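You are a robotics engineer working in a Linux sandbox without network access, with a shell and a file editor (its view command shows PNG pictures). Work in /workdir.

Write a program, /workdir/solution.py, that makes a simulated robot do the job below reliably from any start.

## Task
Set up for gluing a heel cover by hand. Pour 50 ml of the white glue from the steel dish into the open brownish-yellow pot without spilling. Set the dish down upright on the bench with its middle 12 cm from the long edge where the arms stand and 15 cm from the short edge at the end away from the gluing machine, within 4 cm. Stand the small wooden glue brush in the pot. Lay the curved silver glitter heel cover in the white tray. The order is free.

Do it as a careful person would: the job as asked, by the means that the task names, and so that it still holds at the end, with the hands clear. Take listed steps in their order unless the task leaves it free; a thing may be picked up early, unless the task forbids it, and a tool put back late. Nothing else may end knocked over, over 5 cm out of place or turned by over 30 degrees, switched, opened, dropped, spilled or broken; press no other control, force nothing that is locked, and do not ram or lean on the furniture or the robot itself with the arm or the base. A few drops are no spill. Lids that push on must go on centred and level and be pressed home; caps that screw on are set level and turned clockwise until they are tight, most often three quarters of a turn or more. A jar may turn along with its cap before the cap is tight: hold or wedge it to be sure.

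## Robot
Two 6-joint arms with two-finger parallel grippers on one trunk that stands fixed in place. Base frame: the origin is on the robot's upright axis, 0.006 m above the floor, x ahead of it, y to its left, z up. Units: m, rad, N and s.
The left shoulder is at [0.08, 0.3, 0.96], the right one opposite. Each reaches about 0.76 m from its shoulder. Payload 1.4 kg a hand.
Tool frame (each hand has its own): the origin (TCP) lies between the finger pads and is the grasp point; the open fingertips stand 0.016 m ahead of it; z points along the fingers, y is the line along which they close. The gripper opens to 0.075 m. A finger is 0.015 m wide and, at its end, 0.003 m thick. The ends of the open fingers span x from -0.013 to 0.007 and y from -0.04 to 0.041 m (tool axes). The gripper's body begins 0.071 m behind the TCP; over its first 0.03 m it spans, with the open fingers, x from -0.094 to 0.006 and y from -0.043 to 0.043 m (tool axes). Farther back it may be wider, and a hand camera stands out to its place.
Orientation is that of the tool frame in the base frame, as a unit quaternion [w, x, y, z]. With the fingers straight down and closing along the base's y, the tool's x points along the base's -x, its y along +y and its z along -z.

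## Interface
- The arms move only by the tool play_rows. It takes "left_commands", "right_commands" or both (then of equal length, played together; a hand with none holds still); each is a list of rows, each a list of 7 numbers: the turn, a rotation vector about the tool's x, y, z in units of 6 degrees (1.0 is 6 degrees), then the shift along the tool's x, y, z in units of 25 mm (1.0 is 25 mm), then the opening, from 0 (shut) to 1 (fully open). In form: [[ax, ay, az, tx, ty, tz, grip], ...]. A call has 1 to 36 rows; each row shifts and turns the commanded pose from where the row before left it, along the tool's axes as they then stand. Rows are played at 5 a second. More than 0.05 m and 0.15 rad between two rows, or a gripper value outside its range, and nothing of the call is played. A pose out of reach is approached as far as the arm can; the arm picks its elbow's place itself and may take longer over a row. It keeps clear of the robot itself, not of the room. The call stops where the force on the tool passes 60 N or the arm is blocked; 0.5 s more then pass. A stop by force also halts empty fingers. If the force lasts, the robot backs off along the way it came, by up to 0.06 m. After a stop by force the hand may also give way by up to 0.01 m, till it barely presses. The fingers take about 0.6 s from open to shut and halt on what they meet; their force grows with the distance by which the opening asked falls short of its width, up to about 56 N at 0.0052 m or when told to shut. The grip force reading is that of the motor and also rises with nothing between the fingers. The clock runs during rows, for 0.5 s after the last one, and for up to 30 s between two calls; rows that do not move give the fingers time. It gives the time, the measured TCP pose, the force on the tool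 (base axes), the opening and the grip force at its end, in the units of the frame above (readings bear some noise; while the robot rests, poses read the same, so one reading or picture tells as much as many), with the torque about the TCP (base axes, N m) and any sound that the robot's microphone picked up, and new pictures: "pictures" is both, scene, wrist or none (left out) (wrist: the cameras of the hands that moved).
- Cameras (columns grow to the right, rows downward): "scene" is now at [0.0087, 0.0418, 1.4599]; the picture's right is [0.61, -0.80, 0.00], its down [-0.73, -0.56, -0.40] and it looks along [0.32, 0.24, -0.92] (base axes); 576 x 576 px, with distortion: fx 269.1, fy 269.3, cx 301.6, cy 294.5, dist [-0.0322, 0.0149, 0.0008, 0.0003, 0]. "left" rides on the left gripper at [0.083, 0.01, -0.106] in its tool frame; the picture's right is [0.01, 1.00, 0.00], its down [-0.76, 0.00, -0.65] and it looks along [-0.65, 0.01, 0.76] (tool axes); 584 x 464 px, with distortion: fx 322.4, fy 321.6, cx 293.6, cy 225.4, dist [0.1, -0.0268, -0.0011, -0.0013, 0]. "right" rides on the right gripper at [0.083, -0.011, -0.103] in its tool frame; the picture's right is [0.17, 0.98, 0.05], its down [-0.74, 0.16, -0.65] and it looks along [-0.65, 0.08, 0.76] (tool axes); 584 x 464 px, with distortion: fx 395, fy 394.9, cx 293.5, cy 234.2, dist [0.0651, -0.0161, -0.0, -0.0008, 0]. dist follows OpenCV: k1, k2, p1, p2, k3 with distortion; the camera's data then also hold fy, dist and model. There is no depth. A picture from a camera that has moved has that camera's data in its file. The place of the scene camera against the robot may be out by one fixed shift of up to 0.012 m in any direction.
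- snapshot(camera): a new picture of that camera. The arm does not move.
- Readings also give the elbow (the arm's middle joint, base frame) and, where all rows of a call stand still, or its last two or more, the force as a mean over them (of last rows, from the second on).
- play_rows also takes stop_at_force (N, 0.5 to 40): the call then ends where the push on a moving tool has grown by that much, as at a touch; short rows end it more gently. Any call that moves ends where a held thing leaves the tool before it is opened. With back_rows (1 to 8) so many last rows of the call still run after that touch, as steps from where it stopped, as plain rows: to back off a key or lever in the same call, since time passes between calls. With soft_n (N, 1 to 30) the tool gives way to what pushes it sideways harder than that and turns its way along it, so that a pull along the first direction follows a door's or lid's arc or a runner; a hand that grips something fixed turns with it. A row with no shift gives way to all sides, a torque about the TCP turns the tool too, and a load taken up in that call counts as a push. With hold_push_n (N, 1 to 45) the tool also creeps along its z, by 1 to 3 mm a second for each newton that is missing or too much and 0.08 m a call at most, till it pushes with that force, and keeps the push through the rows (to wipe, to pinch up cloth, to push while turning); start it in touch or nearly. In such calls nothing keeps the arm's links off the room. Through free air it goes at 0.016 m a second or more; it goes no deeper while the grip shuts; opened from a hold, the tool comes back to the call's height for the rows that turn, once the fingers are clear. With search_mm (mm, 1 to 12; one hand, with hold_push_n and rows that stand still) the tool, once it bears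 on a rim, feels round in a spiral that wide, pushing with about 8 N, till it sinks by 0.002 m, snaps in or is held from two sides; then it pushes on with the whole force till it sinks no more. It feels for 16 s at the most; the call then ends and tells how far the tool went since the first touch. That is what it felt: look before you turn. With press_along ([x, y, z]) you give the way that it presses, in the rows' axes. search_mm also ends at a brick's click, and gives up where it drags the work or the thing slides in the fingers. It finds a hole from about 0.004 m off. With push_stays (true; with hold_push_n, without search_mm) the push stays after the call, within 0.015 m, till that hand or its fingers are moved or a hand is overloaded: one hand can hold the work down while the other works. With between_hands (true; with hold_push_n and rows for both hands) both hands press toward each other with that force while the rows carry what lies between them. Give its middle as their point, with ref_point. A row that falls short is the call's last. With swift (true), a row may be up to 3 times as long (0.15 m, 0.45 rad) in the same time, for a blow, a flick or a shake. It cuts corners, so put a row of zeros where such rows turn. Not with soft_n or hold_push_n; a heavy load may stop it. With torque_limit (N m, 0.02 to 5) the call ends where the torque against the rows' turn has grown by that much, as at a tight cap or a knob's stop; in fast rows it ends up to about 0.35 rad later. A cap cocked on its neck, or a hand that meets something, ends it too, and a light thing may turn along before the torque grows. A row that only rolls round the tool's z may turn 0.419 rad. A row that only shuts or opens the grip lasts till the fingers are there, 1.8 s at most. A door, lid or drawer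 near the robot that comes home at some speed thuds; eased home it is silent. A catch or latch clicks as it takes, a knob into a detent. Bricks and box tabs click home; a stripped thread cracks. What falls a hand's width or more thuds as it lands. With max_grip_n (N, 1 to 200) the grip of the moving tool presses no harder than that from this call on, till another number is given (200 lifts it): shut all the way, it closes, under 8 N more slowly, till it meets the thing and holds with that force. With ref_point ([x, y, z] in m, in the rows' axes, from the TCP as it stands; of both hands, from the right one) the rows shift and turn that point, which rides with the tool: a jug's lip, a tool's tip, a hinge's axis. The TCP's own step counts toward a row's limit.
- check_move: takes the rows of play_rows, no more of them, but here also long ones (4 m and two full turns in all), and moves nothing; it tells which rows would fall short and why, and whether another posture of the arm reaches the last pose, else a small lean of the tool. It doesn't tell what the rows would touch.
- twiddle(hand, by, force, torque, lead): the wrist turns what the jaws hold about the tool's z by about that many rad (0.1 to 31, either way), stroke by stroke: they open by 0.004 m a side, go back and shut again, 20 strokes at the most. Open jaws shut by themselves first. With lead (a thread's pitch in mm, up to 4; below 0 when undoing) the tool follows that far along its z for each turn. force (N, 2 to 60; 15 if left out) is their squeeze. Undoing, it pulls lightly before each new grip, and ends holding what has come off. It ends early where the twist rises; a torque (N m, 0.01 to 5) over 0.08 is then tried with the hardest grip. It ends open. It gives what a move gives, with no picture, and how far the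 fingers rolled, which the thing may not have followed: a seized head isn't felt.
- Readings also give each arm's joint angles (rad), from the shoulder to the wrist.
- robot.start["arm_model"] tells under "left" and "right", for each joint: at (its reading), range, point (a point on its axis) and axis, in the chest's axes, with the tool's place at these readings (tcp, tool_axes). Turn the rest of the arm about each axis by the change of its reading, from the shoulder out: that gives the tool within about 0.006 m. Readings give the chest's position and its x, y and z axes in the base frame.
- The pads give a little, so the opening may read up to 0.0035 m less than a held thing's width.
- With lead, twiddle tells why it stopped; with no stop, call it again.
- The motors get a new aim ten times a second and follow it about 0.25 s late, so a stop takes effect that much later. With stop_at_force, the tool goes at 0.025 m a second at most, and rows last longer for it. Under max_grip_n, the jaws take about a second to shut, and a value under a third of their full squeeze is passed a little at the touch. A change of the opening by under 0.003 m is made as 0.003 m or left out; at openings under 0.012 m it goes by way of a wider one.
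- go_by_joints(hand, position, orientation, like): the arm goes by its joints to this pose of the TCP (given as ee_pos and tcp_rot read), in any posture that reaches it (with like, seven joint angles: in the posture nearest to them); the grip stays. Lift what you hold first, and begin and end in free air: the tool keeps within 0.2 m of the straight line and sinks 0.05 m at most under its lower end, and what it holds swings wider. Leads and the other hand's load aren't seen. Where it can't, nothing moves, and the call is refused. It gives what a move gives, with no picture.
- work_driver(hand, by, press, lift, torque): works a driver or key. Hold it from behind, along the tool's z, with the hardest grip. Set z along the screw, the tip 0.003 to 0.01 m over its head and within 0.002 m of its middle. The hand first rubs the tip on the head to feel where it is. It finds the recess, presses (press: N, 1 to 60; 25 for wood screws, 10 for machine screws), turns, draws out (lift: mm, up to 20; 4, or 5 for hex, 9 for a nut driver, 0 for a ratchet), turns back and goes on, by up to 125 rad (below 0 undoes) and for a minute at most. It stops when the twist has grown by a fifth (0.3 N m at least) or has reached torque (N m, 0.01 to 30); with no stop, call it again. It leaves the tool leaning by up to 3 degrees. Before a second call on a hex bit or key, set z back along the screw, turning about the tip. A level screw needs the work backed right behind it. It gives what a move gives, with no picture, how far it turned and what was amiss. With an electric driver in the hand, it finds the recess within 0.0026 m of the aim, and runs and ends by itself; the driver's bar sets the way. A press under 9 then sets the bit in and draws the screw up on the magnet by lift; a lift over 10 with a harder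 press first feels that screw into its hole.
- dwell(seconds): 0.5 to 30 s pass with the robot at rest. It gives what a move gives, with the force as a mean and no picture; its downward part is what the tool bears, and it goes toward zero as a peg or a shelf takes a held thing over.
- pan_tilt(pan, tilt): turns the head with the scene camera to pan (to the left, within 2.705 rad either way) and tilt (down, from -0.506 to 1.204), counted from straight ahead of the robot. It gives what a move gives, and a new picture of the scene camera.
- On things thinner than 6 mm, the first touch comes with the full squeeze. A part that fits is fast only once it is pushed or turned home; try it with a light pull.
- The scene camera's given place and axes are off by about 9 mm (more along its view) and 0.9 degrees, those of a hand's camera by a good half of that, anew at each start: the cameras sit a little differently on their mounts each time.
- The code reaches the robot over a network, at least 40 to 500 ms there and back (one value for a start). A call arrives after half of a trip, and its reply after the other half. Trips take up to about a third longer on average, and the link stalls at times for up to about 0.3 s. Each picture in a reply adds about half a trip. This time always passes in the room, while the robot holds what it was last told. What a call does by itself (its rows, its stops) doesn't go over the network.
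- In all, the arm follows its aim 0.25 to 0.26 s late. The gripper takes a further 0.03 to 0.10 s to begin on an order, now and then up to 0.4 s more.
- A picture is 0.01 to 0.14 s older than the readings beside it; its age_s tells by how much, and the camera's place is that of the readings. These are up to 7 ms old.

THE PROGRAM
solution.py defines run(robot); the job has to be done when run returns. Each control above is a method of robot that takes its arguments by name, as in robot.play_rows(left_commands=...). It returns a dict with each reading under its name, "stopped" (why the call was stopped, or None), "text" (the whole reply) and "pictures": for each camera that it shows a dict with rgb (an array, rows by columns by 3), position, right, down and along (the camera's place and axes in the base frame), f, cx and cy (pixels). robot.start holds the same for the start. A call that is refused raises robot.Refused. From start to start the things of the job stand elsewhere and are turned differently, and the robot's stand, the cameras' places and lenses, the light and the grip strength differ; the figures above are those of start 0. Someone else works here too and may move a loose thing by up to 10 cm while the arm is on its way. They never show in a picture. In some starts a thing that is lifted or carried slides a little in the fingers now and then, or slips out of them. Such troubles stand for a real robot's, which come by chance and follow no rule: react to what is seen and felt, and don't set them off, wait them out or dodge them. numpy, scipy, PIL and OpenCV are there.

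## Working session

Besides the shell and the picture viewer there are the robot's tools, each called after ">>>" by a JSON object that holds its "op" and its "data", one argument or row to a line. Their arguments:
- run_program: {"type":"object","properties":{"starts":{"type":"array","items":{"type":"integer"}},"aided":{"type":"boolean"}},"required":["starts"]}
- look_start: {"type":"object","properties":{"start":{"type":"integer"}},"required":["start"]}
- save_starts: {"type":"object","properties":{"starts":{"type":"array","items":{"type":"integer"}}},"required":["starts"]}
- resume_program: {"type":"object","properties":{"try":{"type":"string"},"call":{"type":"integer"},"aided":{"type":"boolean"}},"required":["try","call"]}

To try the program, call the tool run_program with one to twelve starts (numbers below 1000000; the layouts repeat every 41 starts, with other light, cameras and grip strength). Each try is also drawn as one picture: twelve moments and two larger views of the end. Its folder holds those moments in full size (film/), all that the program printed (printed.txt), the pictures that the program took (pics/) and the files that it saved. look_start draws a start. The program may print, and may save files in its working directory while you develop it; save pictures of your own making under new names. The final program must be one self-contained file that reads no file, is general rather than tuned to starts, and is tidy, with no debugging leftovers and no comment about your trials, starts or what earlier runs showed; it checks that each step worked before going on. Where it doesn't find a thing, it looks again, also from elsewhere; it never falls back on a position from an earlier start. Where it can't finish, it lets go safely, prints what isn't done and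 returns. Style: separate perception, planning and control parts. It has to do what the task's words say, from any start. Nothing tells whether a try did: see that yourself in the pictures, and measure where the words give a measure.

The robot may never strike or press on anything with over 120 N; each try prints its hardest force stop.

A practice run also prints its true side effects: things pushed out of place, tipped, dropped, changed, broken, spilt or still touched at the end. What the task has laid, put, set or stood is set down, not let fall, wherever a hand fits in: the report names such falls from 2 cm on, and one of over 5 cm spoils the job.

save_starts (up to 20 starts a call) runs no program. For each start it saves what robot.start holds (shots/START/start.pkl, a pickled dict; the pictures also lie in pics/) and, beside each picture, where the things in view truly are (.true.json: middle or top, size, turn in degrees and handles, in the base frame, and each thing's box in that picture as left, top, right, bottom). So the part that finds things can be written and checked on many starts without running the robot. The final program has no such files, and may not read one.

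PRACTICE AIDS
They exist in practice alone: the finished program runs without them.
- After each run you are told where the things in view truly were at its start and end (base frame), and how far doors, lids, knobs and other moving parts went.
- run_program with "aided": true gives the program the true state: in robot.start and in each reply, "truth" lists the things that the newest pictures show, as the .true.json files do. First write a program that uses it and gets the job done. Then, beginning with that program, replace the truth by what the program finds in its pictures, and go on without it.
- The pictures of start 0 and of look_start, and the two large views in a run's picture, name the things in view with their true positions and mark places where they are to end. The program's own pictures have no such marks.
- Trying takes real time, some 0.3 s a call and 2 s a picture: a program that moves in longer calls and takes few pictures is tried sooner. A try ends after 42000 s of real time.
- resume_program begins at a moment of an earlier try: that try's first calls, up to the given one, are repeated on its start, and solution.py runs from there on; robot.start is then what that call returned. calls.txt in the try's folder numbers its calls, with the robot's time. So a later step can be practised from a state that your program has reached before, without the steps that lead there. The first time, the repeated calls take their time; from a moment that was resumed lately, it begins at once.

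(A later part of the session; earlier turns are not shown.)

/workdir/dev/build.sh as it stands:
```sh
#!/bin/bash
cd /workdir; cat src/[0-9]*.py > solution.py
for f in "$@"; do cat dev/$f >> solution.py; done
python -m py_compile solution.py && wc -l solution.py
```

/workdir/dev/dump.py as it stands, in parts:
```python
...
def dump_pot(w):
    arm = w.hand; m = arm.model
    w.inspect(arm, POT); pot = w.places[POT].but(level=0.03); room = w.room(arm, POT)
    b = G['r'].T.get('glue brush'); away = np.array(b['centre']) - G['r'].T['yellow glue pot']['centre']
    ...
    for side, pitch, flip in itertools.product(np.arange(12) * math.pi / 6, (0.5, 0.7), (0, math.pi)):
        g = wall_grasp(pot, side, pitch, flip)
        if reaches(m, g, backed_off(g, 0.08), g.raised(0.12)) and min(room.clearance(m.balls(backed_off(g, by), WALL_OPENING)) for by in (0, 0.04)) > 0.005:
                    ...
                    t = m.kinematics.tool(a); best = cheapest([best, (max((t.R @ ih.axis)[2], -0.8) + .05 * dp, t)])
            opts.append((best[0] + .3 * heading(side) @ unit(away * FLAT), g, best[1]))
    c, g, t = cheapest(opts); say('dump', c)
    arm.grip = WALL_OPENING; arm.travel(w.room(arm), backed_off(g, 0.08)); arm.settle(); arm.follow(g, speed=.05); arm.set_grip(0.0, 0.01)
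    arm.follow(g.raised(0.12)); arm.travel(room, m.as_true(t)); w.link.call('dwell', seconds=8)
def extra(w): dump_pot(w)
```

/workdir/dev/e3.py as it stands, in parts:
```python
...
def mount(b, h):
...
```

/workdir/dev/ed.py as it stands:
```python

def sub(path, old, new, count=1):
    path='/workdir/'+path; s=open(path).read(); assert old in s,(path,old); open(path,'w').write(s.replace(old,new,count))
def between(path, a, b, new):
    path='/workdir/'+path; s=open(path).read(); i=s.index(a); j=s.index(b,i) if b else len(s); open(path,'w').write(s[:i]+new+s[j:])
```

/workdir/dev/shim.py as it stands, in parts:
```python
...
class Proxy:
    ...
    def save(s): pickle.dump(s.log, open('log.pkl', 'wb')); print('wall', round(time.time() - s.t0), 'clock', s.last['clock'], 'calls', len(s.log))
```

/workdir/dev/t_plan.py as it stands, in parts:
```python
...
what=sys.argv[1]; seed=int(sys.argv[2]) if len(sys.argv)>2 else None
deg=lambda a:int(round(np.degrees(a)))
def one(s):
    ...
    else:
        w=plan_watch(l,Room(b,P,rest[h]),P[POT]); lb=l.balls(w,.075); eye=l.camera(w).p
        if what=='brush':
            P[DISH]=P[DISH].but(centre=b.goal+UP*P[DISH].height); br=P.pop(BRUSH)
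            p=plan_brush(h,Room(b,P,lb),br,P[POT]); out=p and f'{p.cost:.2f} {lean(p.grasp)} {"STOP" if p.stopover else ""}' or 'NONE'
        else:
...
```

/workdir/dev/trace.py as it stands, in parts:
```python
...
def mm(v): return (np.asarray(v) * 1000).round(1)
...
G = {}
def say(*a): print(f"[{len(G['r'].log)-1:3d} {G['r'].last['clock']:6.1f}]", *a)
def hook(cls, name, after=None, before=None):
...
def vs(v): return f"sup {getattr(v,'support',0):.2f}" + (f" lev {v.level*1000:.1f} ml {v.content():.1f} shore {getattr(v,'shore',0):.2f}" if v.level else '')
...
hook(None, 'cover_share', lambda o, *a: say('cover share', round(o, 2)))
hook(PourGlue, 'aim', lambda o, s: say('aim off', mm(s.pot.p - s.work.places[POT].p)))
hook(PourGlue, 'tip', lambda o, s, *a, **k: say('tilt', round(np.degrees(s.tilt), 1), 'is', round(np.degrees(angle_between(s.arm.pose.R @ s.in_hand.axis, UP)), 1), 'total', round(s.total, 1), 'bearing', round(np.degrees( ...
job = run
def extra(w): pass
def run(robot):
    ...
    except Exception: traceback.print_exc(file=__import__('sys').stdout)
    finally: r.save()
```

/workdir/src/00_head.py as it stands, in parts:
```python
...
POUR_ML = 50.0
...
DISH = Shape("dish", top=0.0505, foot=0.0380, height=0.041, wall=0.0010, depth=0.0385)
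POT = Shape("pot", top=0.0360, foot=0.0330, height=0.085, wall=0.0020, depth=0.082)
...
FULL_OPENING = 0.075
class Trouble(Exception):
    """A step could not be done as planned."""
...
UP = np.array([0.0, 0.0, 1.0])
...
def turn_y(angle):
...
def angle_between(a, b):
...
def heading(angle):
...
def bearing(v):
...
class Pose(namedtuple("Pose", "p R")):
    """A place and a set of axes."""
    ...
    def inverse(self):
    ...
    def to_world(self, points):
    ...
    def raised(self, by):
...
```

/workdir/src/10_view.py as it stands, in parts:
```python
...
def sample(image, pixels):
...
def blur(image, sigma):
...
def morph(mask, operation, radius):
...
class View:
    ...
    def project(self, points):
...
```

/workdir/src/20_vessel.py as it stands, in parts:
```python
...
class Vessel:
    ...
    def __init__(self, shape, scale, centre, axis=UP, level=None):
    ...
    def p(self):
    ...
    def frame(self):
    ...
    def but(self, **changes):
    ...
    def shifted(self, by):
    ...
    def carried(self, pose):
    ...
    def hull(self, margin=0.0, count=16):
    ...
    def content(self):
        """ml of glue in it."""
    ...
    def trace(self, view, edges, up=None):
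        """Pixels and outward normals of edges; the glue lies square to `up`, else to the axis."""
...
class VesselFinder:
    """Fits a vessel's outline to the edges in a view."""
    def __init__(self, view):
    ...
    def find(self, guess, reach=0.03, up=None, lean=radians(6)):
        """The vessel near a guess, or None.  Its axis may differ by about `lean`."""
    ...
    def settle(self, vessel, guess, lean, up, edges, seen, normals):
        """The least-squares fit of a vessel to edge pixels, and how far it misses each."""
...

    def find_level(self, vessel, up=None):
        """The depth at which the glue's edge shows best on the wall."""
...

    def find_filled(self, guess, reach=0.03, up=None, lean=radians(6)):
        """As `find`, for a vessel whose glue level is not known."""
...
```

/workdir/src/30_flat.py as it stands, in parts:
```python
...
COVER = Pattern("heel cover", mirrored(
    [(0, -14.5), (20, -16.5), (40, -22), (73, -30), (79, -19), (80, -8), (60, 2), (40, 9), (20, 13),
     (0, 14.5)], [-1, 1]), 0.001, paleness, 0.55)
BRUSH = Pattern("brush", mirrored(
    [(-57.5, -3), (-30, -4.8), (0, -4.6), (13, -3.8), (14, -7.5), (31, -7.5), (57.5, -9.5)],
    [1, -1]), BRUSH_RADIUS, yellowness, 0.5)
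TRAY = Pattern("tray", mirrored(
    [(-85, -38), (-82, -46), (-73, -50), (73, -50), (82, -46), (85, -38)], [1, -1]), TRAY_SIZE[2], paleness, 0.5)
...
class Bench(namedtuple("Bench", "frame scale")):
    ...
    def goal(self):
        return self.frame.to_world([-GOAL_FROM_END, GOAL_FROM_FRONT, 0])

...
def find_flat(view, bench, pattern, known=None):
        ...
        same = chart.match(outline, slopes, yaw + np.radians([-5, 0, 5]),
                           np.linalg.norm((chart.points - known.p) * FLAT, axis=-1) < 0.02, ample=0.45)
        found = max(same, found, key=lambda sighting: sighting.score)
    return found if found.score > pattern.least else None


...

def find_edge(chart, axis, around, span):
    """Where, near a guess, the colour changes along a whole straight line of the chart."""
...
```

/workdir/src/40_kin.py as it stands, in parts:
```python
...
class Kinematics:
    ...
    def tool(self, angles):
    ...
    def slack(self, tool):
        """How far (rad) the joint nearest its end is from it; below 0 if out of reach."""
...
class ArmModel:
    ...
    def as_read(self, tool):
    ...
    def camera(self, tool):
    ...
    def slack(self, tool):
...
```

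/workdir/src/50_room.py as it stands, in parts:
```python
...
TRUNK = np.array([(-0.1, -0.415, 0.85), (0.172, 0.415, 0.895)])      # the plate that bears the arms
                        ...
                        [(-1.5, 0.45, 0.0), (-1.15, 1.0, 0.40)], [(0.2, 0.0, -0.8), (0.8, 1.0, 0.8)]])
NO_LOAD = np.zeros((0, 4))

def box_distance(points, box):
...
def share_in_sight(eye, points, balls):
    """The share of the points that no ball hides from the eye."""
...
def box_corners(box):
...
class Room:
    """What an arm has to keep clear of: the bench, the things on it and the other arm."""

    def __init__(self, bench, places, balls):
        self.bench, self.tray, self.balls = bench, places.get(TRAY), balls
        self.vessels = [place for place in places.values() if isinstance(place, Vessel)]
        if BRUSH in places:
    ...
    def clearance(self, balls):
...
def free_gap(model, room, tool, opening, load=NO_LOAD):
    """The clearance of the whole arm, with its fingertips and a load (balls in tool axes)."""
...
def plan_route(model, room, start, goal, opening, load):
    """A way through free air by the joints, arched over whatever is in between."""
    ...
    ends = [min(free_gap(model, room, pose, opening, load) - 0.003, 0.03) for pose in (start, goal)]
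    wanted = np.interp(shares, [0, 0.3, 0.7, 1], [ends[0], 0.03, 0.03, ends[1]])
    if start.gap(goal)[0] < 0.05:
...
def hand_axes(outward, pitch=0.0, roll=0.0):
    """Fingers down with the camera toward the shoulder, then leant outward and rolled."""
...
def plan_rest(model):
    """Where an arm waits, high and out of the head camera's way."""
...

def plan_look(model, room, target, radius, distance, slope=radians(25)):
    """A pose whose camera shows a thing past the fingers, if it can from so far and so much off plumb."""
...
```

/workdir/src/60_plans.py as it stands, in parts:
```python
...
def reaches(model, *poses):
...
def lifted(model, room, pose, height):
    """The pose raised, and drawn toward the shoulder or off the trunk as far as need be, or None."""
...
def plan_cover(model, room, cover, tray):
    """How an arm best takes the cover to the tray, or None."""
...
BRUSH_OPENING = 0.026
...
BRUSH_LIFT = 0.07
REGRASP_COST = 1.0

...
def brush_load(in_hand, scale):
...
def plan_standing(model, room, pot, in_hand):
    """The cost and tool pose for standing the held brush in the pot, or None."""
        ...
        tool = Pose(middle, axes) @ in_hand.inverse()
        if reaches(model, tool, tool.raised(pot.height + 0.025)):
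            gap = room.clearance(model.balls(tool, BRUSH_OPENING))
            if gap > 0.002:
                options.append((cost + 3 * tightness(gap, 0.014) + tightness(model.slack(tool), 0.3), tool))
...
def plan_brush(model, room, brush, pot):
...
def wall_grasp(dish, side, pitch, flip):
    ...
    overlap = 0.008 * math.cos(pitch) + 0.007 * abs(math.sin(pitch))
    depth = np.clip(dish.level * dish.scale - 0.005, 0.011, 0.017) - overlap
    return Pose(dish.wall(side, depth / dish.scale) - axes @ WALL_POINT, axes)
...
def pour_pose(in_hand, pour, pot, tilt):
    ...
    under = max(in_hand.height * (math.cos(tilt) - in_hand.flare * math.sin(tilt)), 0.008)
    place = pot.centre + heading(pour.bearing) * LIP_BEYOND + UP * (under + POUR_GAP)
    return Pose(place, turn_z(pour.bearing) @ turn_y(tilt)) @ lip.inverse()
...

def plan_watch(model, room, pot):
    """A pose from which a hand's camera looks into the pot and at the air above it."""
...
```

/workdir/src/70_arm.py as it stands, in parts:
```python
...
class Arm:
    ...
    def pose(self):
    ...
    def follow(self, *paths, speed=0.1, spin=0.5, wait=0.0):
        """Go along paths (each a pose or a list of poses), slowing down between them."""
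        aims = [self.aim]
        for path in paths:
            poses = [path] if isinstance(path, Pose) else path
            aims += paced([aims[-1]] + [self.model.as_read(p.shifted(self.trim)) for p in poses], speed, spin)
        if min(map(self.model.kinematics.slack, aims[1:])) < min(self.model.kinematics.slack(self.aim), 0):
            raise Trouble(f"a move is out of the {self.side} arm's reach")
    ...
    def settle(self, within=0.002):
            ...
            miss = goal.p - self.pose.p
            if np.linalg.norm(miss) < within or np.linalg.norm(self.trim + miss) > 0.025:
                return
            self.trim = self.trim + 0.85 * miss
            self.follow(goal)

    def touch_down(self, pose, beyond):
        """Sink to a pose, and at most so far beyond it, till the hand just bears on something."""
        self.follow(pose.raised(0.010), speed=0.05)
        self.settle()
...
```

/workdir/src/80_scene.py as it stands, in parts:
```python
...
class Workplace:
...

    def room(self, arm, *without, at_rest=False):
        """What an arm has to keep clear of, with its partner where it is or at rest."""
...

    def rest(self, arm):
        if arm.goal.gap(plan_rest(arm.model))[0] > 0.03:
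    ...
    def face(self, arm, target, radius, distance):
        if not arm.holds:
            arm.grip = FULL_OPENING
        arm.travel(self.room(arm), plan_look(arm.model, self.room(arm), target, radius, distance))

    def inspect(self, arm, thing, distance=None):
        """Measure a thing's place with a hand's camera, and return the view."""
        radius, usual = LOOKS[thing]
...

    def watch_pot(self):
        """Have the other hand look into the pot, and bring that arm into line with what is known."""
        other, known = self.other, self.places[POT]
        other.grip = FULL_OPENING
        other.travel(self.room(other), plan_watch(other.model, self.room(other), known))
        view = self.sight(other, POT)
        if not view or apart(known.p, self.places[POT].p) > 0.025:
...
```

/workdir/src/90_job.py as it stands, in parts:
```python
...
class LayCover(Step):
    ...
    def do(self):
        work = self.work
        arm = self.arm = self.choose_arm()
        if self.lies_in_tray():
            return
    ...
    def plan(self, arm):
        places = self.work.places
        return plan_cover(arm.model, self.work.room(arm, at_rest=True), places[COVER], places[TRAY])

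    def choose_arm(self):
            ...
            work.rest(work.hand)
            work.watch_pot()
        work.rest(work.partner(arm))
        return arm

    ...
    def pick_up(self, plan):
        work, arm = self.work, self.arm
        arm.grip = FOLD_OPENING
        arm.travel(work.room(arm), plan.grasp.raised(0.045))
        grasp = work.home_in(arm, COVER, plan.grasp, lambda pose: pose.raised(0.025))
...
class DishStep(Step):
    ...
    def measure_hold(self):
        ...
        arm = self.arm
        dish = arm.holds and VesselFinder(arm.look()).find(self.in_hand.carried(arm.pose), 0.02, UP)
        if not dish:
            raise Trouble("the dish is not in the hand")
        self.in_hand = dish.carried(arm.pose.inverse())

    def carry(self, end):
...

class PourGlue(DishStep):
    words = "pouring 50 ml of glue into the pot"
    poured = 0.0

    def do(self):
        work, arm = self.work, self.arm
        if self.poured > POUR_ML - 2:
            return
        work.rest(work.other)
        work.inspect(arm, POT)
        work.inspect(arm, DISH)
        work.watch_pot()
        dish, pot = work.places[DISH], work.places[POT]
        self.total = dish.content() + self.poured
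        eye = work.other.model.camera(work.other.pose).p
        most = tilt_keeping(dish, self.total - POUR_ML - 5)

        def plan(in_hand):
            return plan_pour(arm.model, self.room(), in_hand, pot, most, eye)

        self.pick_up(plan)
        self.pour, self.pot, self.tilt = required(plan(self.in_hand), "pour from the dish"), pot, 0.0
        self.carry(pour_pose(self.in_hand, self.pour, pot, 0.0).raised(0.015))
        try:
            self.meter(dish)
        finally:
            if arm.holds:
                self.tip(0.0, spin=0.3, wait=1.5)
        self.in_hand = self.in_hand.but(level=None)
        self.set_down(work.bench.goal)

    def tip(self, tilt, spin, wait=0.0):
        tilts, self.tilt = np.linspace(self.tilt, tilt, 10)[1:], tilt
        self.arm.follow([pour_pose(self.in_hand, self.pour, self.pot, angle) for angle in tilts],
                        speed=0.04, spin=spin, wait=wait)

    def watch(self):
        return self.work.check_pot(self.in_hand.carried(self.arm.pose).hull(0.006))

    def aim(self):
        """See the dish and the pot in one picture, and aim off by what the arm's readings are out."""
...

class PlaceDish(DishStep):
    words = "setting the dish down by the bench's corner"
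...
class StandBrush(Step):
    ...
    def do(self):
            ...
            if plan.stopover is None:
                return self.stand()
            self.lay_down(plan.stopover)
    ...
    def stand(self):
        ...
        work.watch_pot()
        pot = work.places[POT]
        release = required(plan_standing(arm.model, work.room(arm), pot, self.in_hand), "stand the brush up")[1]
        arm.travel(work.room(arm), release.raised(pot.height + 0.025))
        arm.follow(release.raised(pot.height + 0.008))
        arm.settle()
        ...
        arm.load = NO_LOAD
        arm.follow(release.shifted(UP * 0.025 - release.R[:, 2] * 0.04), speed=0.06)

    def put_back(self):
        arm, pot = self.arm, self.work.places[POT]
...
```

View /workdir/tmp/a.png

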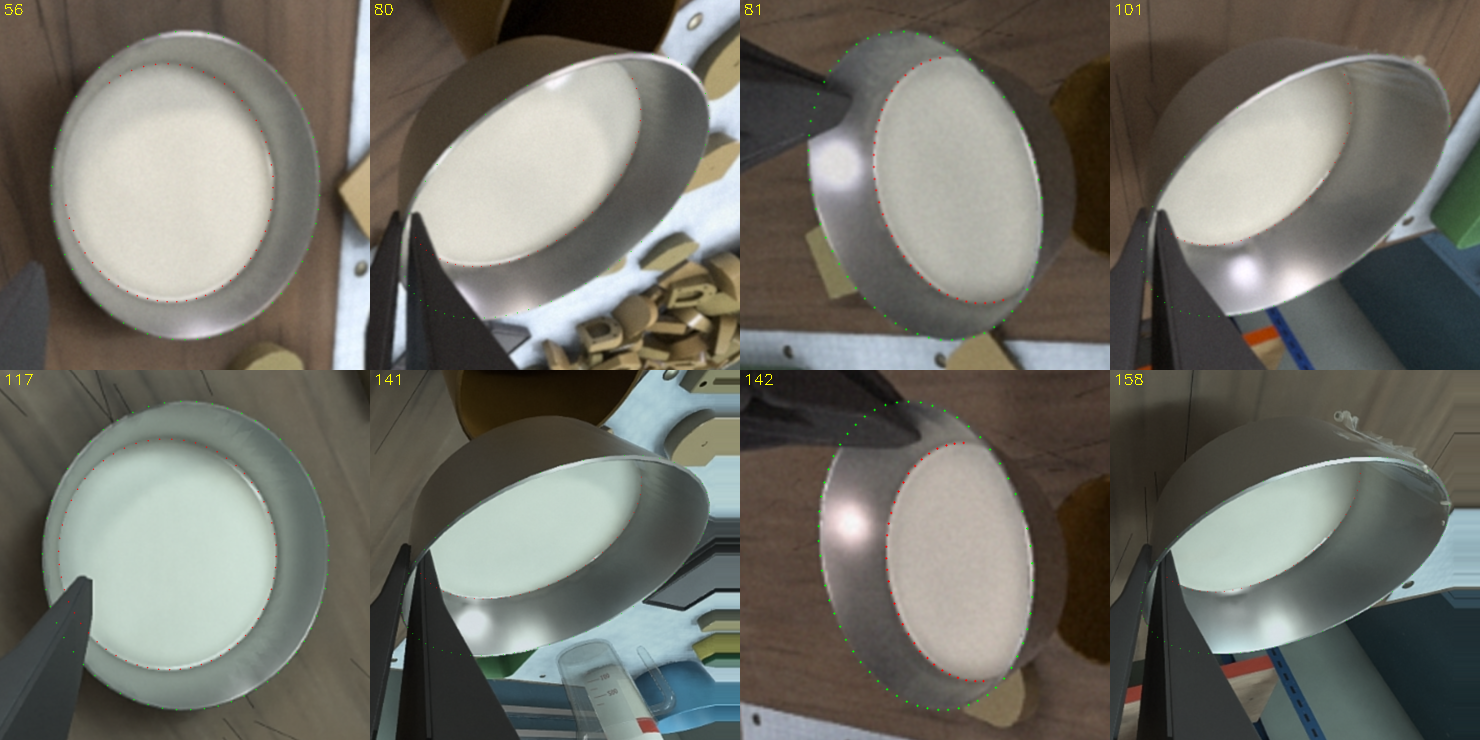

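```bash
cd /workdir/dev && cat > /tmp/e.py <<'E'
from ed import *
between('src/80_scene.py','    def room(self','    def rest(','''    def room(self, arm, *without, partner_at=None):
        """What an arm has to keep clear of, with its partner where it is or at the given poses."""
        still = self.partner(arm)
        balls = np.vstack([still.model.balls(pose, still.opening) for pose in partner_at or [still.pose]])
        return Room(self.bench, {t: place for t, place in self.places.items() if t not in without}, balls)

''')
sub('src/50_room.py','''    def __init__(self, bench, places, balls):
        self.bench, self.tray, self.balls = bench, places.get(TRAY), balls
''','''    def __init__(self, bench, places, other_arm):
        self.bench, self.tray, self.balls = bench, places.get(TRAY), other_arm + [0, 0, 0, ARM_BERTH]
''')
sub('src/50_room.py','NO_LOAD = ','ARM_BERTH = 0.052       # the robot lets its arms come no closer\nNO_LOAD = ')
sub('src/50_room.py','''    wanted = np.interp(''','''    if ends[1] < -0.012:
        raise Trouble("something is in the arm's way")
    wanted = np.interp(''')
between('src/60_plans.py','def plan_watch(','# ====','''# A hand watches the pot from so far and so much off plumb: into it, or from a way off.
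WATCH_CLOSE = 0.36, radians(36)
WATCH_AFAR = 0.42, radians(52)


def plan_watch(model, room, pot, stance):
    """A pose from which a hand's camera shows the pot and the air above it."""
    return plan_look(model, room, pot.centre, 0.085, *stance)


''')
sub('src/60_plans.py','''            gap = room.clearance(model.balls(tool, BRUSH_OPENING))
''','''            gap = min(room.clearance(model.balls(pose, BRUSH_OPENING)) for pose in (tool, above))
''')
sub('src/60_plans.py','''        if reaches(model, tool, tool.raised(pot.height + 0.025)):
''','''        above = tool.raised(pot.height + BRUSH_OVER_RIM)
        if reaches(model, tool, above):
''')
sub('src/60_plans.py','REGRASP_COST = ','BRUSH_OVER_RIM = 0.025\nREGRASP_COST = ')
sub('src/60_plans.py','np.clip(dish.level * dish.scale - 0.005, 0.011, 0.017)','np.clip(dish.level * dish.scale - 0.002, 0.011, 0.025)')
sub('src/80_scene.py','def watch_pot(self):','def watch_pot(self, stance, *coming):')
sub('src/80_scene.py','''        """Have the other hand look into the pot, and bring that arm into line with what is known."""''','''        """Have the other hand watch the pot, clear of the coming poses, and bring it into line with what is known."""''')
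sub('src/80_scene.py','''        other.travel(self.room(other), plan_watch(other.model, self.room(other), known))
''','''        room = self.room(other, partner_at=[self.hand.pose, *coming])
        other.travel(self.room(other), plan_watch(other.model, room, known, stance))
''')
sub('src/70_arm.py','''        aims = [self.aim]
        for path in paths:
            poses = [path] if isinstance(path, Pose) else path
            aims += paced([aims[-1]] + [self.model.as_read(p.shifted(self.trim)) for p in poses], speed, spin)
''','''        paths = [[path] if isinstance(path, Pose) else path for path in paths]
        if min(self.model.slack(pose.shifted(self.trim)) for path in paths for pose in path) < 0.02:
            self.trim = np.zeros(3)
        aims = [self.aim]
        for path in paths:
            aims += paced([aims[-1]] + [self.model.as_read(pose.shifted(self.trim)) for pose in path], speed, spin)
''')
sub('src/70_arm.py','''            if np.linalg.norm(miss) < within or np.linalg.norm(self.trim + miss) > 0.025:
                return
            self.trim = self.trim + 0.85 * miss
''','''            trim = self.trim + 0.85 * miss
            if np.linalg.norm(miss) < within or np.linalg.norm(trim) > 0.025 \\
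                    or self.model.slack(goal.shifted(trim)) < 0.02:
                return
            self.trim = trim
''')
sub('src/20_vessel.py','''    def find_level(self''','''    def opening(self, vessel):
        """The tones seen through a vessel's opening, on a grid over its rim."""
        x, y = np.meshgrid(*[np.linspace(-1, 1, 48)] * 2)
        points = vessel.frame.to_world(np.stack([x, y, 0 * x], -1) * vessel.radius)
        return blur(sample(self.tone, self.view.project(points)), 1.0), np.hypot(x, y) < 0.88

    def find_level(self''')
sub('src/30_flat.py','def find_edge(','''def changed_share(before, after):
    """The share of a vessel's opening that looks unlike it did, narrow fringes aside."""
    change, inside = after[0] - before[0], before[1]
    change -= np.median(change[inside], axis=0)
    return morph(inside & (np.linalg.norm(change, axis=-1) > 0.25), cv2.MORPH_OPEN, 1).sum() / inside.sum()


def find_edge(''')
sub('src/30_flat.py','ample=0.45','ample=0.4')
sub('src/30_flat.py','''    return found if found.score > pattern.least else None
''','''        if found is same and same.score > 0.8 * pattern.least:
            return same
    return found if found.score > pattern.least else None
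''')
J='src/90_job.py'
sub(J,'''        places = self.work.places
        return plan_cover(arm.model, self.work.room(arm, at_rest=True), places[COVER], places[TRAY])''','''        work = self.work
        room = work.room(arm, partner_at=[plan_rest(work.partner(arm).model)])
        return plan_cover(arm.model, room, work.places[COVER], work.places[TRAY])''')
sub(J,'''            work.watch_pot()
''','''            work.watch_pot(WATCH_CLOSE)
''')
sub(J,'''        dish = arm.holds and VesselFinder(arm.look()).find(self.in_hand.carried(arm.pose), 0.02, UP)
        if not dish:
            raise Trouble("the dish is not in the hand")
        self.in_hand = dish.carried(arm.pose.inverse())
''','''        if not arm.holds:
            raise Trouble("the dish is not in the hand")
        dish = VesselFinder(arm.look()).find_filled(self.in_hand.carried(arm.pose), 0.02, UP)
        if dish and dish.support > 0.7:
            self.in_hand = dish.carried(arm.pose.inverse())
''')
between(J,'class PourGlue','class PlaceDish','''class PourGlue(DishStep):
    """The dish is its own measure: its tilt sets how much stays in it, its level tells how much has left."""

    words = "pouring 50 ml of glue into the pot"
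    poured = 0.0

    def do(self):
        work, arm = self.work, self.arm
        if self.poured < POUR_ML - POUR_SHORT:
            work.rest(work.other)
            work.inspect(arm, POT)
            work.inspect(arm, DISH)
            total = work.places[DISH].content() + self.poured
            self.pour_from(work.places[DISH], total - POUR_ML)
            work.rest(work.other)
            work.inspect(arm, DISH)
            self.poured = (self.poured + total - work.places[DISH].content()) / 2
        if not -POUR_SHORT <= self.poured - POUR_ML <= 2 * POUR_SHORT:
            raise Trouble(f"about {self.poured:.0f} ml are in the pot")

    def pour_from(self, dish, keep):
        """Take up the dish, pour till so many ml are left in it, and set it down."""
        work, arm = self.work, self.arm
        work.watch_pot(WATCH_CLOSE)
        eye, most = work.other.model.camera(work.other.pose).p, tilt_keeping(dish, keep - 5)
        self.pot, self.tilt, self.lag = work.places[POT], 0.0, 0.0

        def plan(in_hand):
            return plan_pour(arm.model, self.room(), in_hand, self.pot, most, eye)

        self.pick_up(plan)
        self.pour = required(plan(self.in_hand), "pour from the dish")
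        self.carry(pour_pose(self.in_hand, self.pour, self.pot, 0.0))
        arm.settle()
        self.measure_hold()
        try:
            self.meter(dish, keep)
        except Trouble:
            if arm.holds:
                self.tip(0.0, spin=0.4, wait=1.0)
            raise
        self.set_down(work.bench.goal)

    def meter(self, dish, keep):
        full, start = self.aim(), self.poured
        for _ in range(3):
            missing = POUR_ML - self.poured
            self.tip(tilt_keeping(dish, keep + missing + 25), spin=0.15)
            self.arm.settle()
            self.aim()
            for spare in [ml for ml in (32, 18, 7) if ml < missing - 5] + [0]:
                self.tip(tilt_keeping(dish, keep + spare) + self.lag, spin=0.06, wait=1.0 if spare else 4.0)
                self.poured = POUR_ML - spare
                self.aim()
            self.tip(0.0, spin=0.3, wait=2.0)
            left = self.aim()
            if not (full and left):
                return
            self.in_hand = self.in_hand.but(level=left.level)
            self.poured = (POUR_ML + 2 * (start + full.content() - left.content())) / 3
            if self.poured > POUR_ML - 0.7 * POUR_SHORT:
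                return
            keep -= POUR_ML - self.poured

    def tip(self, tilt, spin, wait=0.0):
        tilts, self.tilt = np.linspace(self.tilt, tilt, 10)[1:], tilt
        self.arm.follow([pour_pose(self.in_hand, self.pour, self.pot, angle) for angle in tilts],
                        speed=0.04, spin=spin, wait=wait)

    def aim(self):
        """See the dish and the pot in one picture and aim off by the arm's error; return the dish as seen."""
        dish = self.in_hand.carried(self.arm.pose)
        finder = VesselFinder(self.work.check_pot(dish.hull(0.006)))
        seen = finder.find(dish.but(level=None), 0.02) if self.tilt else finder.find_filled(dish, 0.02)
        if seen and (seen.support < 0.75 or np.linalg.norm(seen.p - dish.p) > 0.03):
            seen = None
        if seen:
            self.pot = self.work.places[POT].shifted(dish.p - seen.p)
        self.lag = np.clip(self.tilt - angle_between(dish.axis + (seen or dish).axis, UP), -0.08, 0.08)
        return seen


''')
sub('src/00_head.py','GOAL_FROM_FRONT','POUR_SHORT = 4.0        # more is poured if it falls shorter\nGOAL_FROM_FRONT')
sub('src/60_plans.py','''    place = pot.centre + heading(pour.bearing) * LIP_BEYOND + UP * (under + POUR_GAP)''','''    gap = np.interp(tilt, [0, 0.4], [2.5 * POUR_GAP, POUR_GAP])
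    place = pot.centre + heading(pour.bearing) * LIP_BEYOND + UP * (under + gap)''')
sub(J,'''        work.inspect(arm, POT)
        for _ in range(3):
            work.inspect(arm, BRUSH)''','''        before = self.look_into_pot()
        self.fetch()
        self.stand()
        work.rest(work.other)
        if changed_share(before, self.look_into_pot()) < 0.02:
            del work.places[BRUSH]
            raise Trouble("the brush doesn't show in the pot")

    def look_into_pot(self):
        return VesselFinder(self.work.inspect(self.arm, POT)).opening(self.work.places[POT])

    def fetch(self):
        work, arm = self.work, self.arm
        for _ in range(3):
            work.inspect(arm, BRUSH)''')
sub(J,'''        work, arm = self.work, self.arm
        work.rest(work.other)
        before''','''        work = self.work
        work.rest(work.other)
        before''')
sub(J,'return self.stand()','return')
sub(J,'''        work.watch_pot()
        pot = work.places[POT]
''','''        pot = work.places[POT]
''')
sub(J,'''        arm.travel(work.room(arm), release.raised(pot.height + 0.025))
''','''        above = release.raised(pot.height + BRUSH_OVER_RIM)
        work.watch_pot(WATCH_AFAR, release, above)
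        arm.travel(work.room(arm), above)
''')
sub(J,'''release.R[:, 2] * 0.04), speed=0.06)
''','''release.R[:, 2] * 0.04), speed=0.06)
        work.places[BRUSH] = release @ self.in_hand
''')
sub('dev/trace.py',"say('aim off', mm(s.pot.p - s.work.places[POT].p))","say('aim off', mm(s.pot.p - s.work.places[POT].p), 'tilt', np.degrees([s.tilt, angle_between(s.arm.pose.R @ s.in_hand.axis, UP), angle_between(o.axis, UP) if o else 0]).round(1), 'lag', mm(s.arm.pose.p - s.arm.goal.p), o and vs(o))")
between('dev/trace.py',"hook(PourGlue, 'tip'","job = run","hook(None, 'changed_share', lambda o, *a: say('changed', round(o, 3)))\nhook(PourGlue, 'meter', lambda o, s, *a: say('poured', round(s.poured, 1)))\n")
sub('dev/t_plan.py',"w=plan_watch(l,Room(b,P,rest[h]),P[POT]);","w=plan_watch(l,Room(b,P,rest[h]),P[POT],WATCH_CLOSE);")
sub('dev/t_plan.py',"""p=plan_brush(h,Room(b,P,lb),br,P[POT]); out=p and f'{p.cost:.2f} {lean(p.grasp)} {"STOP" if p.stopover else ""}' or 'NONE'""","""room=Room(b,P,rest[l]); p=plan_brush(h,room,br,P[POT]); out=p and f'{p.cost:.2f} {lean(p.grasp)} {"STOP" if p.stopover else ""}' or 'NONE'
            if p and p.stopover: br=p.stopover@p.grasp.inverse()@br; p=plan_brush(h,room,br,P[POT])
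            if p:
                ih=p.grasp.inverse()@br; rel=plan_standing(h,room,P[POT],ih)[1]; ab=rel.raised(.085*b.scale+.025); up=lifted(h,room,p.grasp,BRUSH_LIFT)
                try:
                    w=plan_watch(l,Room(b,P,np.vstack([h.balls(q,.006) for q in (rel,ab,up)])),P[POT],WATCH_AFAR); eye=l.camera(w).p
                    out+=f" eye {np.linalg.norm(eye-P[POT].p):.2f} {90-deg(angle_between(eye-P[POT].p,UP))} {deg(bearing(eye-P[POT].p))} seen {share_in_sight(eye,P[POT].hull(),h.balls(rel,.006)):.2f}"
                    plan_route(l,Room(b,P,h.balls(up,.006)),plan_rest(l),w,.075,NO_LOAD)
                    r2=Room(b,P,l.balls(w,.075)); rt=plan_route(h,r2,up,ab,.006,brush_load(ih,b.scale)); out+=f' gap {min(free_gap(h,r2,q,.006,brush_load(ih,b.scale)) for q in rt):.3f}'
                except Trouble as e: out+=f' TROUBLE {e}'""")
E
python - < /tmp/e.py; OMP_NUM_THREADS=1 python t_plan.py brush | paste - - ; OMP_NUM_THREADS=1 python t_plan.py dish | cut -d' ' -f1,4-6,10-30 | paste - -
```

```text
Traceback (most recent call last):
  File "<stdin>", line 18, in <module>
  File "/workdir/dev/ed.py", line 5, in between
    path='/workdir/'+path; s=open(path).read(); i=s.index(a); j=s.index(b,i) if b else len(s); open(path,'w').write(s[:i]+new+s[j:])
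                                                                ~~~~~~~^^^^^
ValueError: substring not found
multiprocessing.pool.RemoteTraceback: 
"""
Traceback (most recent call last):
  File "/workdir/dev/t_plan.py", line 26, in one
    w=plan_watch(l,Room(b,P,rest[h]),P[POT]); lb=l.balls(w,.075); eye=l.camera(w).p
                   ~~~~^^^^^^^^^^^^^
  File "/workdir/src/50_room.py", line 56, in __init__
    self.balls = np.vstack([balls, as_balls(places[BRUSH].to_world(line), 0.007)])
                            ^^^^^
NameError: name 'balls' is not defined. Did you mean: 'self.balls'?
"""

The above exception was the direct cause of the following exception:

Traceback (most recent call last):
  File "/workdir/dev/t_plan.py", line 38, in <module>
    with Pool(2) as p: print('\n'.join(p.map(one,range(40))))
                                       ~~~~~^^^^^^^^^^^^^^^
NameError: name 'balls' is not defined
multiprocessing.pool.RemoteTraceback: 
"""
Traceback (most recent call last):
  File "/workdir/dev/t_plan.py", line 26, in one
    w=plan_watch(l,Room(b,P,rest[h]),P[POT]); lb=l.balls(w,.075); eye=l.camera(w).p
                   ~~~~^^^^^^^^^^^^^
  File "/workdir/src/50_room.py", line 56, in __init__
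    self.balls = np.vstack([balls, as_balls(places[BRUSH].to_world(line), 0.007)])
                            ^^^^^
NameError: name 'balls' is not defined. Did you mean: 'self.balls'?
"""

The above exception was the direct cause of the following exception:

Traceback (most recent call last):
  File "/workdir/dev/t_plan.py", line 38, in <module>
    with Pool(2) as p: print('\n'.join(p.map(one,range(40))))
                                       ~~~~~^^^^^^^^^^^^^^^
NameError: name 'balls' is not defined
```

```bash
cd /workdir/dev && (echo "from ed import *"; echo "sub('src/50_room.py','np.vstack([balls, as_balls','np.vstack([self.balls, as_balls')"; tail -n +18 /tmp/e.py | sed "s/'def plan_watch(','# ====',/'def plan_watch(',None,/") > /tmp/f.py; python - < /tmp/f.py && { OMP_NUM_THREADS=1 python t_plan.py brush 2>&1 | tail -40 | paste - - ; OMP_NUM_THREADS=1 python t_plan.py dish 2>&1 | tail -40 | cut -d' ' -f1,4-6,9-30 | paste - -; }
```

```text
0  0.08 34  eye 0.42 38 119 seen 1.00 gap 0.020 0.8s	1  1.10 0 STOP eye 0.42 38 93 seen 1.00 gap 0.028 2.4s
2  0.56 14  eye 0.42 38 119 seen 0.81 gap 0.028 0.7s	3  0.08 34  eye 0.42 38 145 seen 0.94 gap 0.028 0.7s
4  0.08 34  eye 0.42 38 89 seen 1.00 gap 0.028 0.9s	5  0.47 35  eye 0.42 38 124 seen 1.00 gap 0.028 0.7s
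6  0.08 34  eye 0.55 38 134 seen 0.02 gap 0.028 0.8s	7  0.24 34  eye 0.42 38 141 seen 1.00 gap 0.026 0.8s
8  0.08 34  eye 0.42 38 118 seen 0.96 gap 0.028 0.9s	9  0.08 34  eye 0.42 33 121 seen 0.46 gap 0.028 0.8s
10  1.15 11 STOP eye 0.42 38 117 seen 0.98 gap 0.028 2.1s	11  0.18 23  eye 0.42 38 120 seen 0.90 gap 0.028 0.7s
12  0.08 34  eye 0.42 38 117 seen 0.52 gap 0.028 0.7s	13  0.08 34  eye 0.42 38 117 seen 0.96 gap 0.028 0.8s
14  1.26 11 STOP eye 0.42 33 121 seen 0.46 gap 0.028 2.1s	15  0.51 0  eye 0.42 38 121 seen 0.85 gap 0.028 0.7s
16  0.08 34  eye 0.42 38 115 seen 0.54 gap 0.028 0.7s	17  1.11 0 STOP eye 0.42 38 120 seen 0.96 gap 0.028 2.1s
18  0.39 23  eye 0.42 33 117 seen 0.35 gap 0.028 0.8s	19  0.08 34  eye 0.48 38 116 seen 0.00 gap 0.028 0.8s
20  0.08 34  eye 0.42 38 112 seen 0.67 gap 0.028 0.8s	21  0.18 23  eye 0.48 38 114 seen 0.48 gap 0.028 0.8s
22  1.13 0 STOP eye 0.42 38 100 seen 0.94 gap 0.028 3.1s	23  0.79 8  eye 0.42 38 125 seen 0.69 gap 0.028 0.7s
24  0.28 11  eye 0.42 38 112 seen 0.77 gap 0.028 0.7s	25  1.17 11 STOP eye 0.42 33 122 seen 0.44 gap 0.028 1.9s
26  1.15 11 STOP eye 0.42 38 99 seen 0.81 gap 0.028 1.9s	27  0.28 11  eye 0.42 38 122 seen 0.88 gap 0.028 0.7s
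28  0.79 35  eye 0.42 33 103 seen 0.58 gap 0.014 1.0s	29  0.08 34  eye 0.42 38 110 seen 0.71 gap 0.028 0.7s
30  1.33 34 STOP eye 0.42 38 98 seen 0.81 gap 0.028 2.1s	31  0.18 23  eye 0.42 38 117 seen 0.90 gap 0.028 0.8s
32  0.28 11  eye 0.42 38 114 seen 0.96 gap 0.028 0.7s	33  0.38 0  eye 0.42 38 141 seen 1.00 gap 0.028 0.7s
34  0.08 34  eye 0.42 38 114 seen 0.56 gap 0.028 0.7s	35  0.28 11  eye 0.42 38 115 seen 0.96 gap 0.028 0.7s
36  0.18 23  eye 0.42 38 113 seen 0.90 gap 0.028 0.7s	37  0.08 34  eye 0.42 38 104 seen 1.00 gap 0.028 0.7s
38  0.23 34  eye 0.48 38 109 seen 0.23 gap 0.028 0.8s	39  0.39 35  eye 0.42 38 110 seen 0.98 gap 0.028 0.9s
0 0.36 54 141 cost 3.13 lean 60 side -53 pour 1.80 165 aside 17 off 0.00 7.5s	1 0.36 54 138 cost 1.34 lean 26 side -168 pour 1.07 165 aside 67 off 0.00 3.6s
2 0.36 54 141 cost 1.38 lean 26 side -153 pour 1.11 150 aside 67 off 0.00 4.8s	3 0.36 54 145 cost 2.48 lean 51 side -127 pour 0.80 135 aside 34 off 0.01 1.2s
4 0.36 54 134 cost 1.24 lean 19 side -152 pour 1.11 135 aside 67 off 0.00 3.3s	5 0.36 54 147 cost 1.92 lean 42 side -141 pour 1.14 150 aside 34 off 0.00 2.8s
6 0.36 54 134 cost 1.30 lean 19 side -152 pour 1.17 150 aside 67 off 0.00 2.4s	7 0.36 54 141 cost 1.38 lean 33 side -154 pour 0.97 135 aside 67 off 0.00 4.6s
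8 0.36 54 140 cost 1.37 lean 26 side -138 pour 1.10 165 aside 67 off 0.00 6.6s	9 0.36 54 143 cost 1.40 lean 26 side -123 pour 1.13 150 aside 67 off 0.00 3.9s
10 0.36 54 139 cost 1.38 lean 26 side -138 pour 1.11 150 aside 67 off 0.00 3.3s	11 0.36 54 143 cost 3.23 lean 60 side -53 pour 1.91 180 aside 34 off 0.00 8.2s
12 0.36 54 139 cost 2.48 lean 51 side -82 pour 1.63 180 aside 34 off 0.00 8.1s	13 0.36 54 140 cost 1.34 lean 26 side -153 pour 1.07 165 aside 67 off 0.00 4.1s
14 0.36 54 143 cost 1.46 lean 26 side -138 pour 1.16 150 aside 67 off 0.00 4.4s	15 0.36 54 143 cost 2.66 lean 51 side -67 pour 1.92 180 aside 34 off 0.00 5.4s
16 0.36 54 138 cost 1.34 lean 26 side -153 pour 1.07 165 aside 67 off 0.00 4.6s	17 0.36 54 142 cost 1.54 lean 33 side -125 pour 1.11 150 aside 67 off 0.00 3.6s
18 0.36 54 140 cost 1.32 lean 26 side -138 pour 1.05 180 aside 67 off 0.00 4.5s	19 0.36 54 138 cost 1.34 lean 19 side 178 pour 1.15 135 aside 67 off 0.00 4.4s
20 0.36 54 134 cost 1.34 lean 26 side -153 pour 1.07 165 aside 67 off 0.00 5.6s	21 0.36 54 137 cost 1.36 lean 26 side -138 pour 1.09 135 aside 67 off 0.00 3.7s
22 0.36 54 123 cost 1.13 lean 17 side -150 pour 1.13 150 aside 66 off 0.00 2.6s	23 0.36 54 147 cost 2.43 lean 42 side -141 pour 1.16 150 aside 50 off 0.01 3.3s
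24 0.36 54 135 cost 1.29 lean 19 side -137 pour 1.11 135 aside 67 off 0.00 3.1s	25 0.36 54 144 cost 4.27 lean 51 side -97 pour 3.29 180 aside 50 off 0.00 4.0s
26 0.36 54 144 cost 1.53 lean 26 side -123 pour 1.20 150 aside 67 off 0.00 3.9s	27 0.36 54 145 cost 1.51 lean 33 side -155 pour 1.10 150 aside 50 off 0.00 6.3s
28 0.36 54 125 cost 2.62 lean 51 side -112 pour 1.72 180 aside 17 off 0.00 12.2s	29 0.36 54 133 cost 1.77 lean 51 side -97 pour 0.98 180 aside 17 off 0.00 5.7s
30 0.36 54 143 cost 1.43 lean 26 side -123 pour 1.16 150 aside 67 off 0.00 4.5s	31 0.36 54 140 cost 1.36 lean 26 side -123 pour 1.09 165 aside 67 off 0.00 5.0s
32 0.36 54 136 cost 3.15 lean 51 side -97 pour 2.16 180 aside 17 off 0.00 9.1s	33 0.36 54 141 cost 1.34 lean 26 side 177 pour 1.07 165 aside 67 off 0.00 4.6s
34 0.36 54 136 cost 1.22 lean 19 side -152 pour 1.08 165 aside 67 off 0.00 3.5s	35 0.36 54 138 cost 1.30 lean 26 side -138 pour 1.03 165 aside 50 off 0.00 2.4s
36 0.36 54 135 cost 1.24 lean 19 side 163 pour 1.10 135 aside 67 off 0.00 2.9s	37 0.36 54 149 cost 2.68 lean 51 side -127 pour 1.03 135 aside 34 off 0.01 1.0s
38 0.36 54 131 cost 1.22 lean 19 side -152 pour 1.05 135 aside 67 off 0.00 1.8s	39 0.36 54 132 cost 1.33 lean 19 side 178 pour 1.18 180 aside 67 off 0.00 2.2s
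```

```bash
cd /workdir/dev && cat > /tmp/e.py <<'E'
from ed import *
between('src/50_room.py','def plan_look(',None,'''def plan_look(model, room, target, radius, distance, slope=radians(25), veer=0.0):
    """A pose whose camera shows a thing past the fingers.

    If it can, it looks from so far, so much off plumb, and veering so much from the arm's own direction.
    """
    outward, shares = model.outward(target) + veer, np.linspace(0.1, 0.7, 7)
    body = target + box_corners([(-0.4, -0.4, -0.9), (0.4, 0.4, 0)]) * radius
    options = itertools.product((0, 0.15, 0.3, 0.6), np.arange(-1, 6) * 0.08, *[np.arange(-7, 9) * math.pi / 8] * 2)
    for farther, flatter, aside, roll in sorted(options, key=lambda option: np.abs(option) @ [3, 4, 0.4, 0.15]):
        length = distance * (1 + farther)
        slant = max(radians(22), model.sight_limit + math.asin(radius / length))
        sight = hand_axes(outward + aside, slope + flatter, roll)
        eye, axes = target - sight[:, 2] * length, sight @ turn_y(slant)
        tool = Pose(eye - axes @ model.mount.p, axes)
        if model.slack(tool) > 0.12 and free_gap(model, room, tool, FULL_OPENING) > 0.03 \\
                and (box_distance(eye + np.outer(shares, target - eye), TRUNK) > shares * radius).all() \\
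                and share_in_sight(eye, body, room.other_arm) > 0.7:
            return tool
    raise Trouble("no pose to look from")


''')
sub('src/50_room.py','''        self.bench, self.tray, self.balls = bench, places.get(TRAY), other_arm + [0, 0, 0, ARM_BERTH]
''','''        self.bench, self.tray, self.other_arm = bench, places.get(TRAY), other_arm
        self.balls = other_arm + [0, 0, 0, ARM_BERTH]
''')
sub('src/60_plans.py','radians(36)\n','radians(36), -0.4\n')
sub('src/60_plans.py','radians(52)\n','radians(52), -0.4\n')
sub('src/60_plans.py','# A hand watches the pot from so far and so much off plumb: into it, or from a way off.','# Distance, slope and veer with which the other hand watches the pot.')
sub('dev/t_plan.py',"deg=lambda","import os; exec(os.environ.get('SET',''))\ndeg=lambda")
E
python - < /tmp/e.py; export OMP_NUM_THREADS=1; python t_plan.py brush 2>&1 | tail -40 | sed 's/ eye//;s/seen //;s/gap //;s/ [0-9.]*s$//' | paste - - - -; for v in -0.4 -0.8; do SET="WATCH_CLOSE=(.36,radians(36),$v)" python t_plan.py dish 2>&1 | tail -40 | cut -d' ' -f1,6,10,12,16,17,21 | paste - - - - -; done
```

```text
0  0.08 34  0.42 38 119 1.00 0.020	1  1.10 0 STOP 0.42 38 93 1.00 0.028	2  0.56 14  0.42 38 118 0.81 0.028	3  0.08 34  0.42 38 122 1.00 0.028
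4  0.08 34  0.42 38 88 1.00 0.028	5  0.47 35  0.42 38 124 1.00 0.028	6  0.08 34  0.42 20 88 0.88 0.028	7  0.24 34  0.42 38 118 1.00 0.024
8  0.08 34  0.42 38 117 0.96 0.028	9  0.08 34  0.42 38 98 0.83 0.028	10  1.15 11 STOP 0.42 38 116 0.98 0.028	11  0.18 23  0.42 38 120 0.90 0.028
12  0.08 34  0.42 38 94 0.83 0.028	13  0.08 34  0.42 38 117 0.98 0.028	14  1.26 11 STOP 0.42 38 98 0.83 0.028	15  0.51 0  0.42 38 120 0.85 0.028
16  0.08 34  0.42 38 92 0.85 0.028	17  1.11 0 STOP 0.42 38 119 0.96 0.028	18  0.39 23  0.42 29 94 0.83 0.028	19  0.08 34  0.42 20 93 0.77 0.028
20  0.08 34  0.42 33 89 0.90 0.028	21  0.18 23  0.48 33 91 0.94 0.028	22  1.13 0 STOP 0.42 38 100 0.96 0.028	23  0.79 8  0.42 33 102 0.90 0.028
24  0.28 11  0.42 38 112 0.77 0.028	25  1.17 11 STOP 0.42 38 99 0.81 0.028	26  1.15 11 STOP 0.42 38 99 0.81 0.028	27  0.28 11  0.42 38 100 0.98 0.028
28  0.79 35  0.42 38 80 0.88 0.014	29  0.08 34  0.42 33 87 0.92 0.028	30  1.33 34 STOP 0.42 38 98 0.83 0.028	31  0.18 23  0.42 38 117 0.90 0.028
32  0.28 11  0.42 38 113 0.96 0.028	33  0.38 0  0.42 38 118 1.00 0.028	34  0.08 34  0.42 33 91 0.90 0.028	35  0.28 11  0.42 38 115 0.96 0.028
36  0.18 23  0.42 38 112 0.90 0.028	37  0.08 34  0.42 38 104 1.00 0.028	38  0.23 34  0.48 33 86 0.79 0.028	39  0.39 35  0.42 38 110 0.98 0.028
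0 119 1.61 42 1.07 150 0.00	1 115 1.46 33 1.05 165 0.00	2 118 1.47 42 0.93 165 0.00	3 122 2.51 51 0.83 150 0.01	4 111 1.55 33 1.14 180 0.00
5 124 2.05 42 1.27 165 0.00	6 111 1.40 33 0.99 180 0.00	7 118 1.57 42 1.03 150 0.00	8 117 1.42 33 1.01 165 0.00	9 120 1.52 42 0.98 165 0.00
10 116 2.02 42 1.48 150 0.00	11 120 1.57 33 1.17 165 0.00	12 116 1.42 33 1.01 165 0.00	13 117 1.54 33 1.13 165 0.00	14 120 1.79 42 1.25 180 0.00
15 120 1.47 42 0.92 165 0.00	16 115 1.47 42 0.93 165 0.00	17 119 1.96 51 0.96 150 0.00	18 117 1.35 26 1.08 180 0.00	19 116 1.75 42 1.21 150 0.00
20 112 1.38 33 0.98 165 0.00	21 114 1.97 51 0.97 165 0.00	22 100 1.64 19 1.50 180 0.00	23 124 1.74 51 1.00 150 0.00	24 112 1.68 51 0.88 150 0.00
25 121 1.54 42 0.99 165 0.00	26 122 1.56 51 0.70 150 0.00	27 122 1.73 42 1.18 165 0.00	28 102 2.20 19 2.07 180 0.00	29 110 1.31 19 1.17 180 0.00
30 120 1.45 33 1.04 165 0.00	31 117 1.40 33 1.00 180 0.00	32 113 1.33 26 1.05 180 0.00	33 118 1.46 33 1.05 165 0.00	34 113 1.34 26 1.07 180 0.00
35 115 1.33 26 1.05 180 0.00	36 112 1.43 33 1.02 165 0.00	37 126 2.91 51 1.27 150 0.01	38 108 1.36 26 1.09 165 0.00	39 110 1.51 33 1.10 180 0.00
0 96 1.62 33 1.21 135 0.00	1 92 1.70 26 1.43 150 0.00	2 95 1.58 26 1.31 150 0.00	3 99 2.60 51 0.92 135 0.01	4 88 1.42 26 1.15 135 0.00
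5 101 1.85 42 1.07 135 0.00	6 88 1.46 33 1.06 135 0.00	7 95 1.53 42 0.99 135 0.00	8 94 1.57 33 1.16 135 0.00	9 98 1.71 26 1.44 150 0.00
10 93 1.70 26 1.43 150 0.00	11 97 1.69 33 1.28 150 0.00	12 93 1.70 26 1.43 165 0.00	13 94 1.70 26 1.43 165 0.00	14 97 1.56 42 1.01 135 0.00
15 97 1.50 42 0.95 135 0.00	16 92 1.60 26 1.32 150 0.00	17 96 1.61 42 1.06 135 0.00	18 94 1.57 26 1.30 180 0.00	19 93 1.61 33 1.20 135 0.00
20 89 1.51 19 1.37 150 0.00	21 91 1.71 42 1.17 135 0.00	22 77 1.45 19 1.31 135 0.00	23 102 2.33 42 1.06 135 0.01	24 89 1.60 26 1.30 150 0.00
25 98 1.53 42 0.98 135 0.00	26 99 1.51 33 1.10 150 0.00	27 99 1.63 33 1.23 150 0.00	28 79 1.61 17 1.61 165 0.00	29 87 1.50 26 1.20 135 0.00
30 97 1.58 26 1.31 150 0.00	31 94 1.57 26 1.30 150 0.00	32 90 1.59 19 1.45 165 0.00	33 95 1.58 26 1.31 150 0.00	34 90 1.59 19 1.45 165 0.00
35 92 1.53 19 1.39 150 0.00	36 89 1.56 26 1.29 135 0.00	37 104 2.61 51 0.97 135 0.01	38 85 1.32 26 1.05 135 0.00	39 87 1.57 19 1.43 165 0.00
```

```bash
cd /workdir/dev && cat > /tmp/e.py <<'E'
from ed import *
sub('src/60_plans.py','radians(36), -0.4','radians(36), -0.6')
sub('dev/dump.py',"g = wall_grasp(pot, side, pitch, flip)","g = wall_grasp(pot, side, pitch, flip).raised(-0.008)")
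sub('dev/dump.py',"            opts.append((best[0]","            if best: opts.append((best[0]")
sub('dev/dump.py',"w.room(arm, POT)","w.room(arm, POT, BRUSH)")
sub('dev/dump.py',"arm.travel(w.room(arm), backed_off(g, 0.08)); arm.settle(); arm.follow(g, speed=.05);","arm.travel(w.room(arm, BRUSH), backed_off(g, 0.08)); arm.settle(); arm.follow(g, speed=.05); arm.settle();")
sub('dev/dump.py',"seconds=8)","seconds=5); say('dumped', mm(arm.opening)); arm.look()")
sub('dev/trace.py',"finally: r.save()","finally: r.save(); open('trace.txt', 'w').write(OUT.getvalue())")
sub('dev/trace.py',"""def say(*a): print(f"[{len(G['r'].log)-1:3d} {G['r'].last['clock']:6.1f}]", *a)""","""OUT = __import__('io').StringIO()
def say(*a):
    for f in [OUT] + [None] * (a[0] in ('RECOVER', 'poured', 'dumped', 'scale')): print(f"[{len(G['r'].log)-1:3d} {G['r'].last['clock']:6.1f}]", *a, file=f)""")
E
python - < /tmp/e.py; ./build.sh shim.py trace.py dump.py
```

```text
2172 solution.py
```

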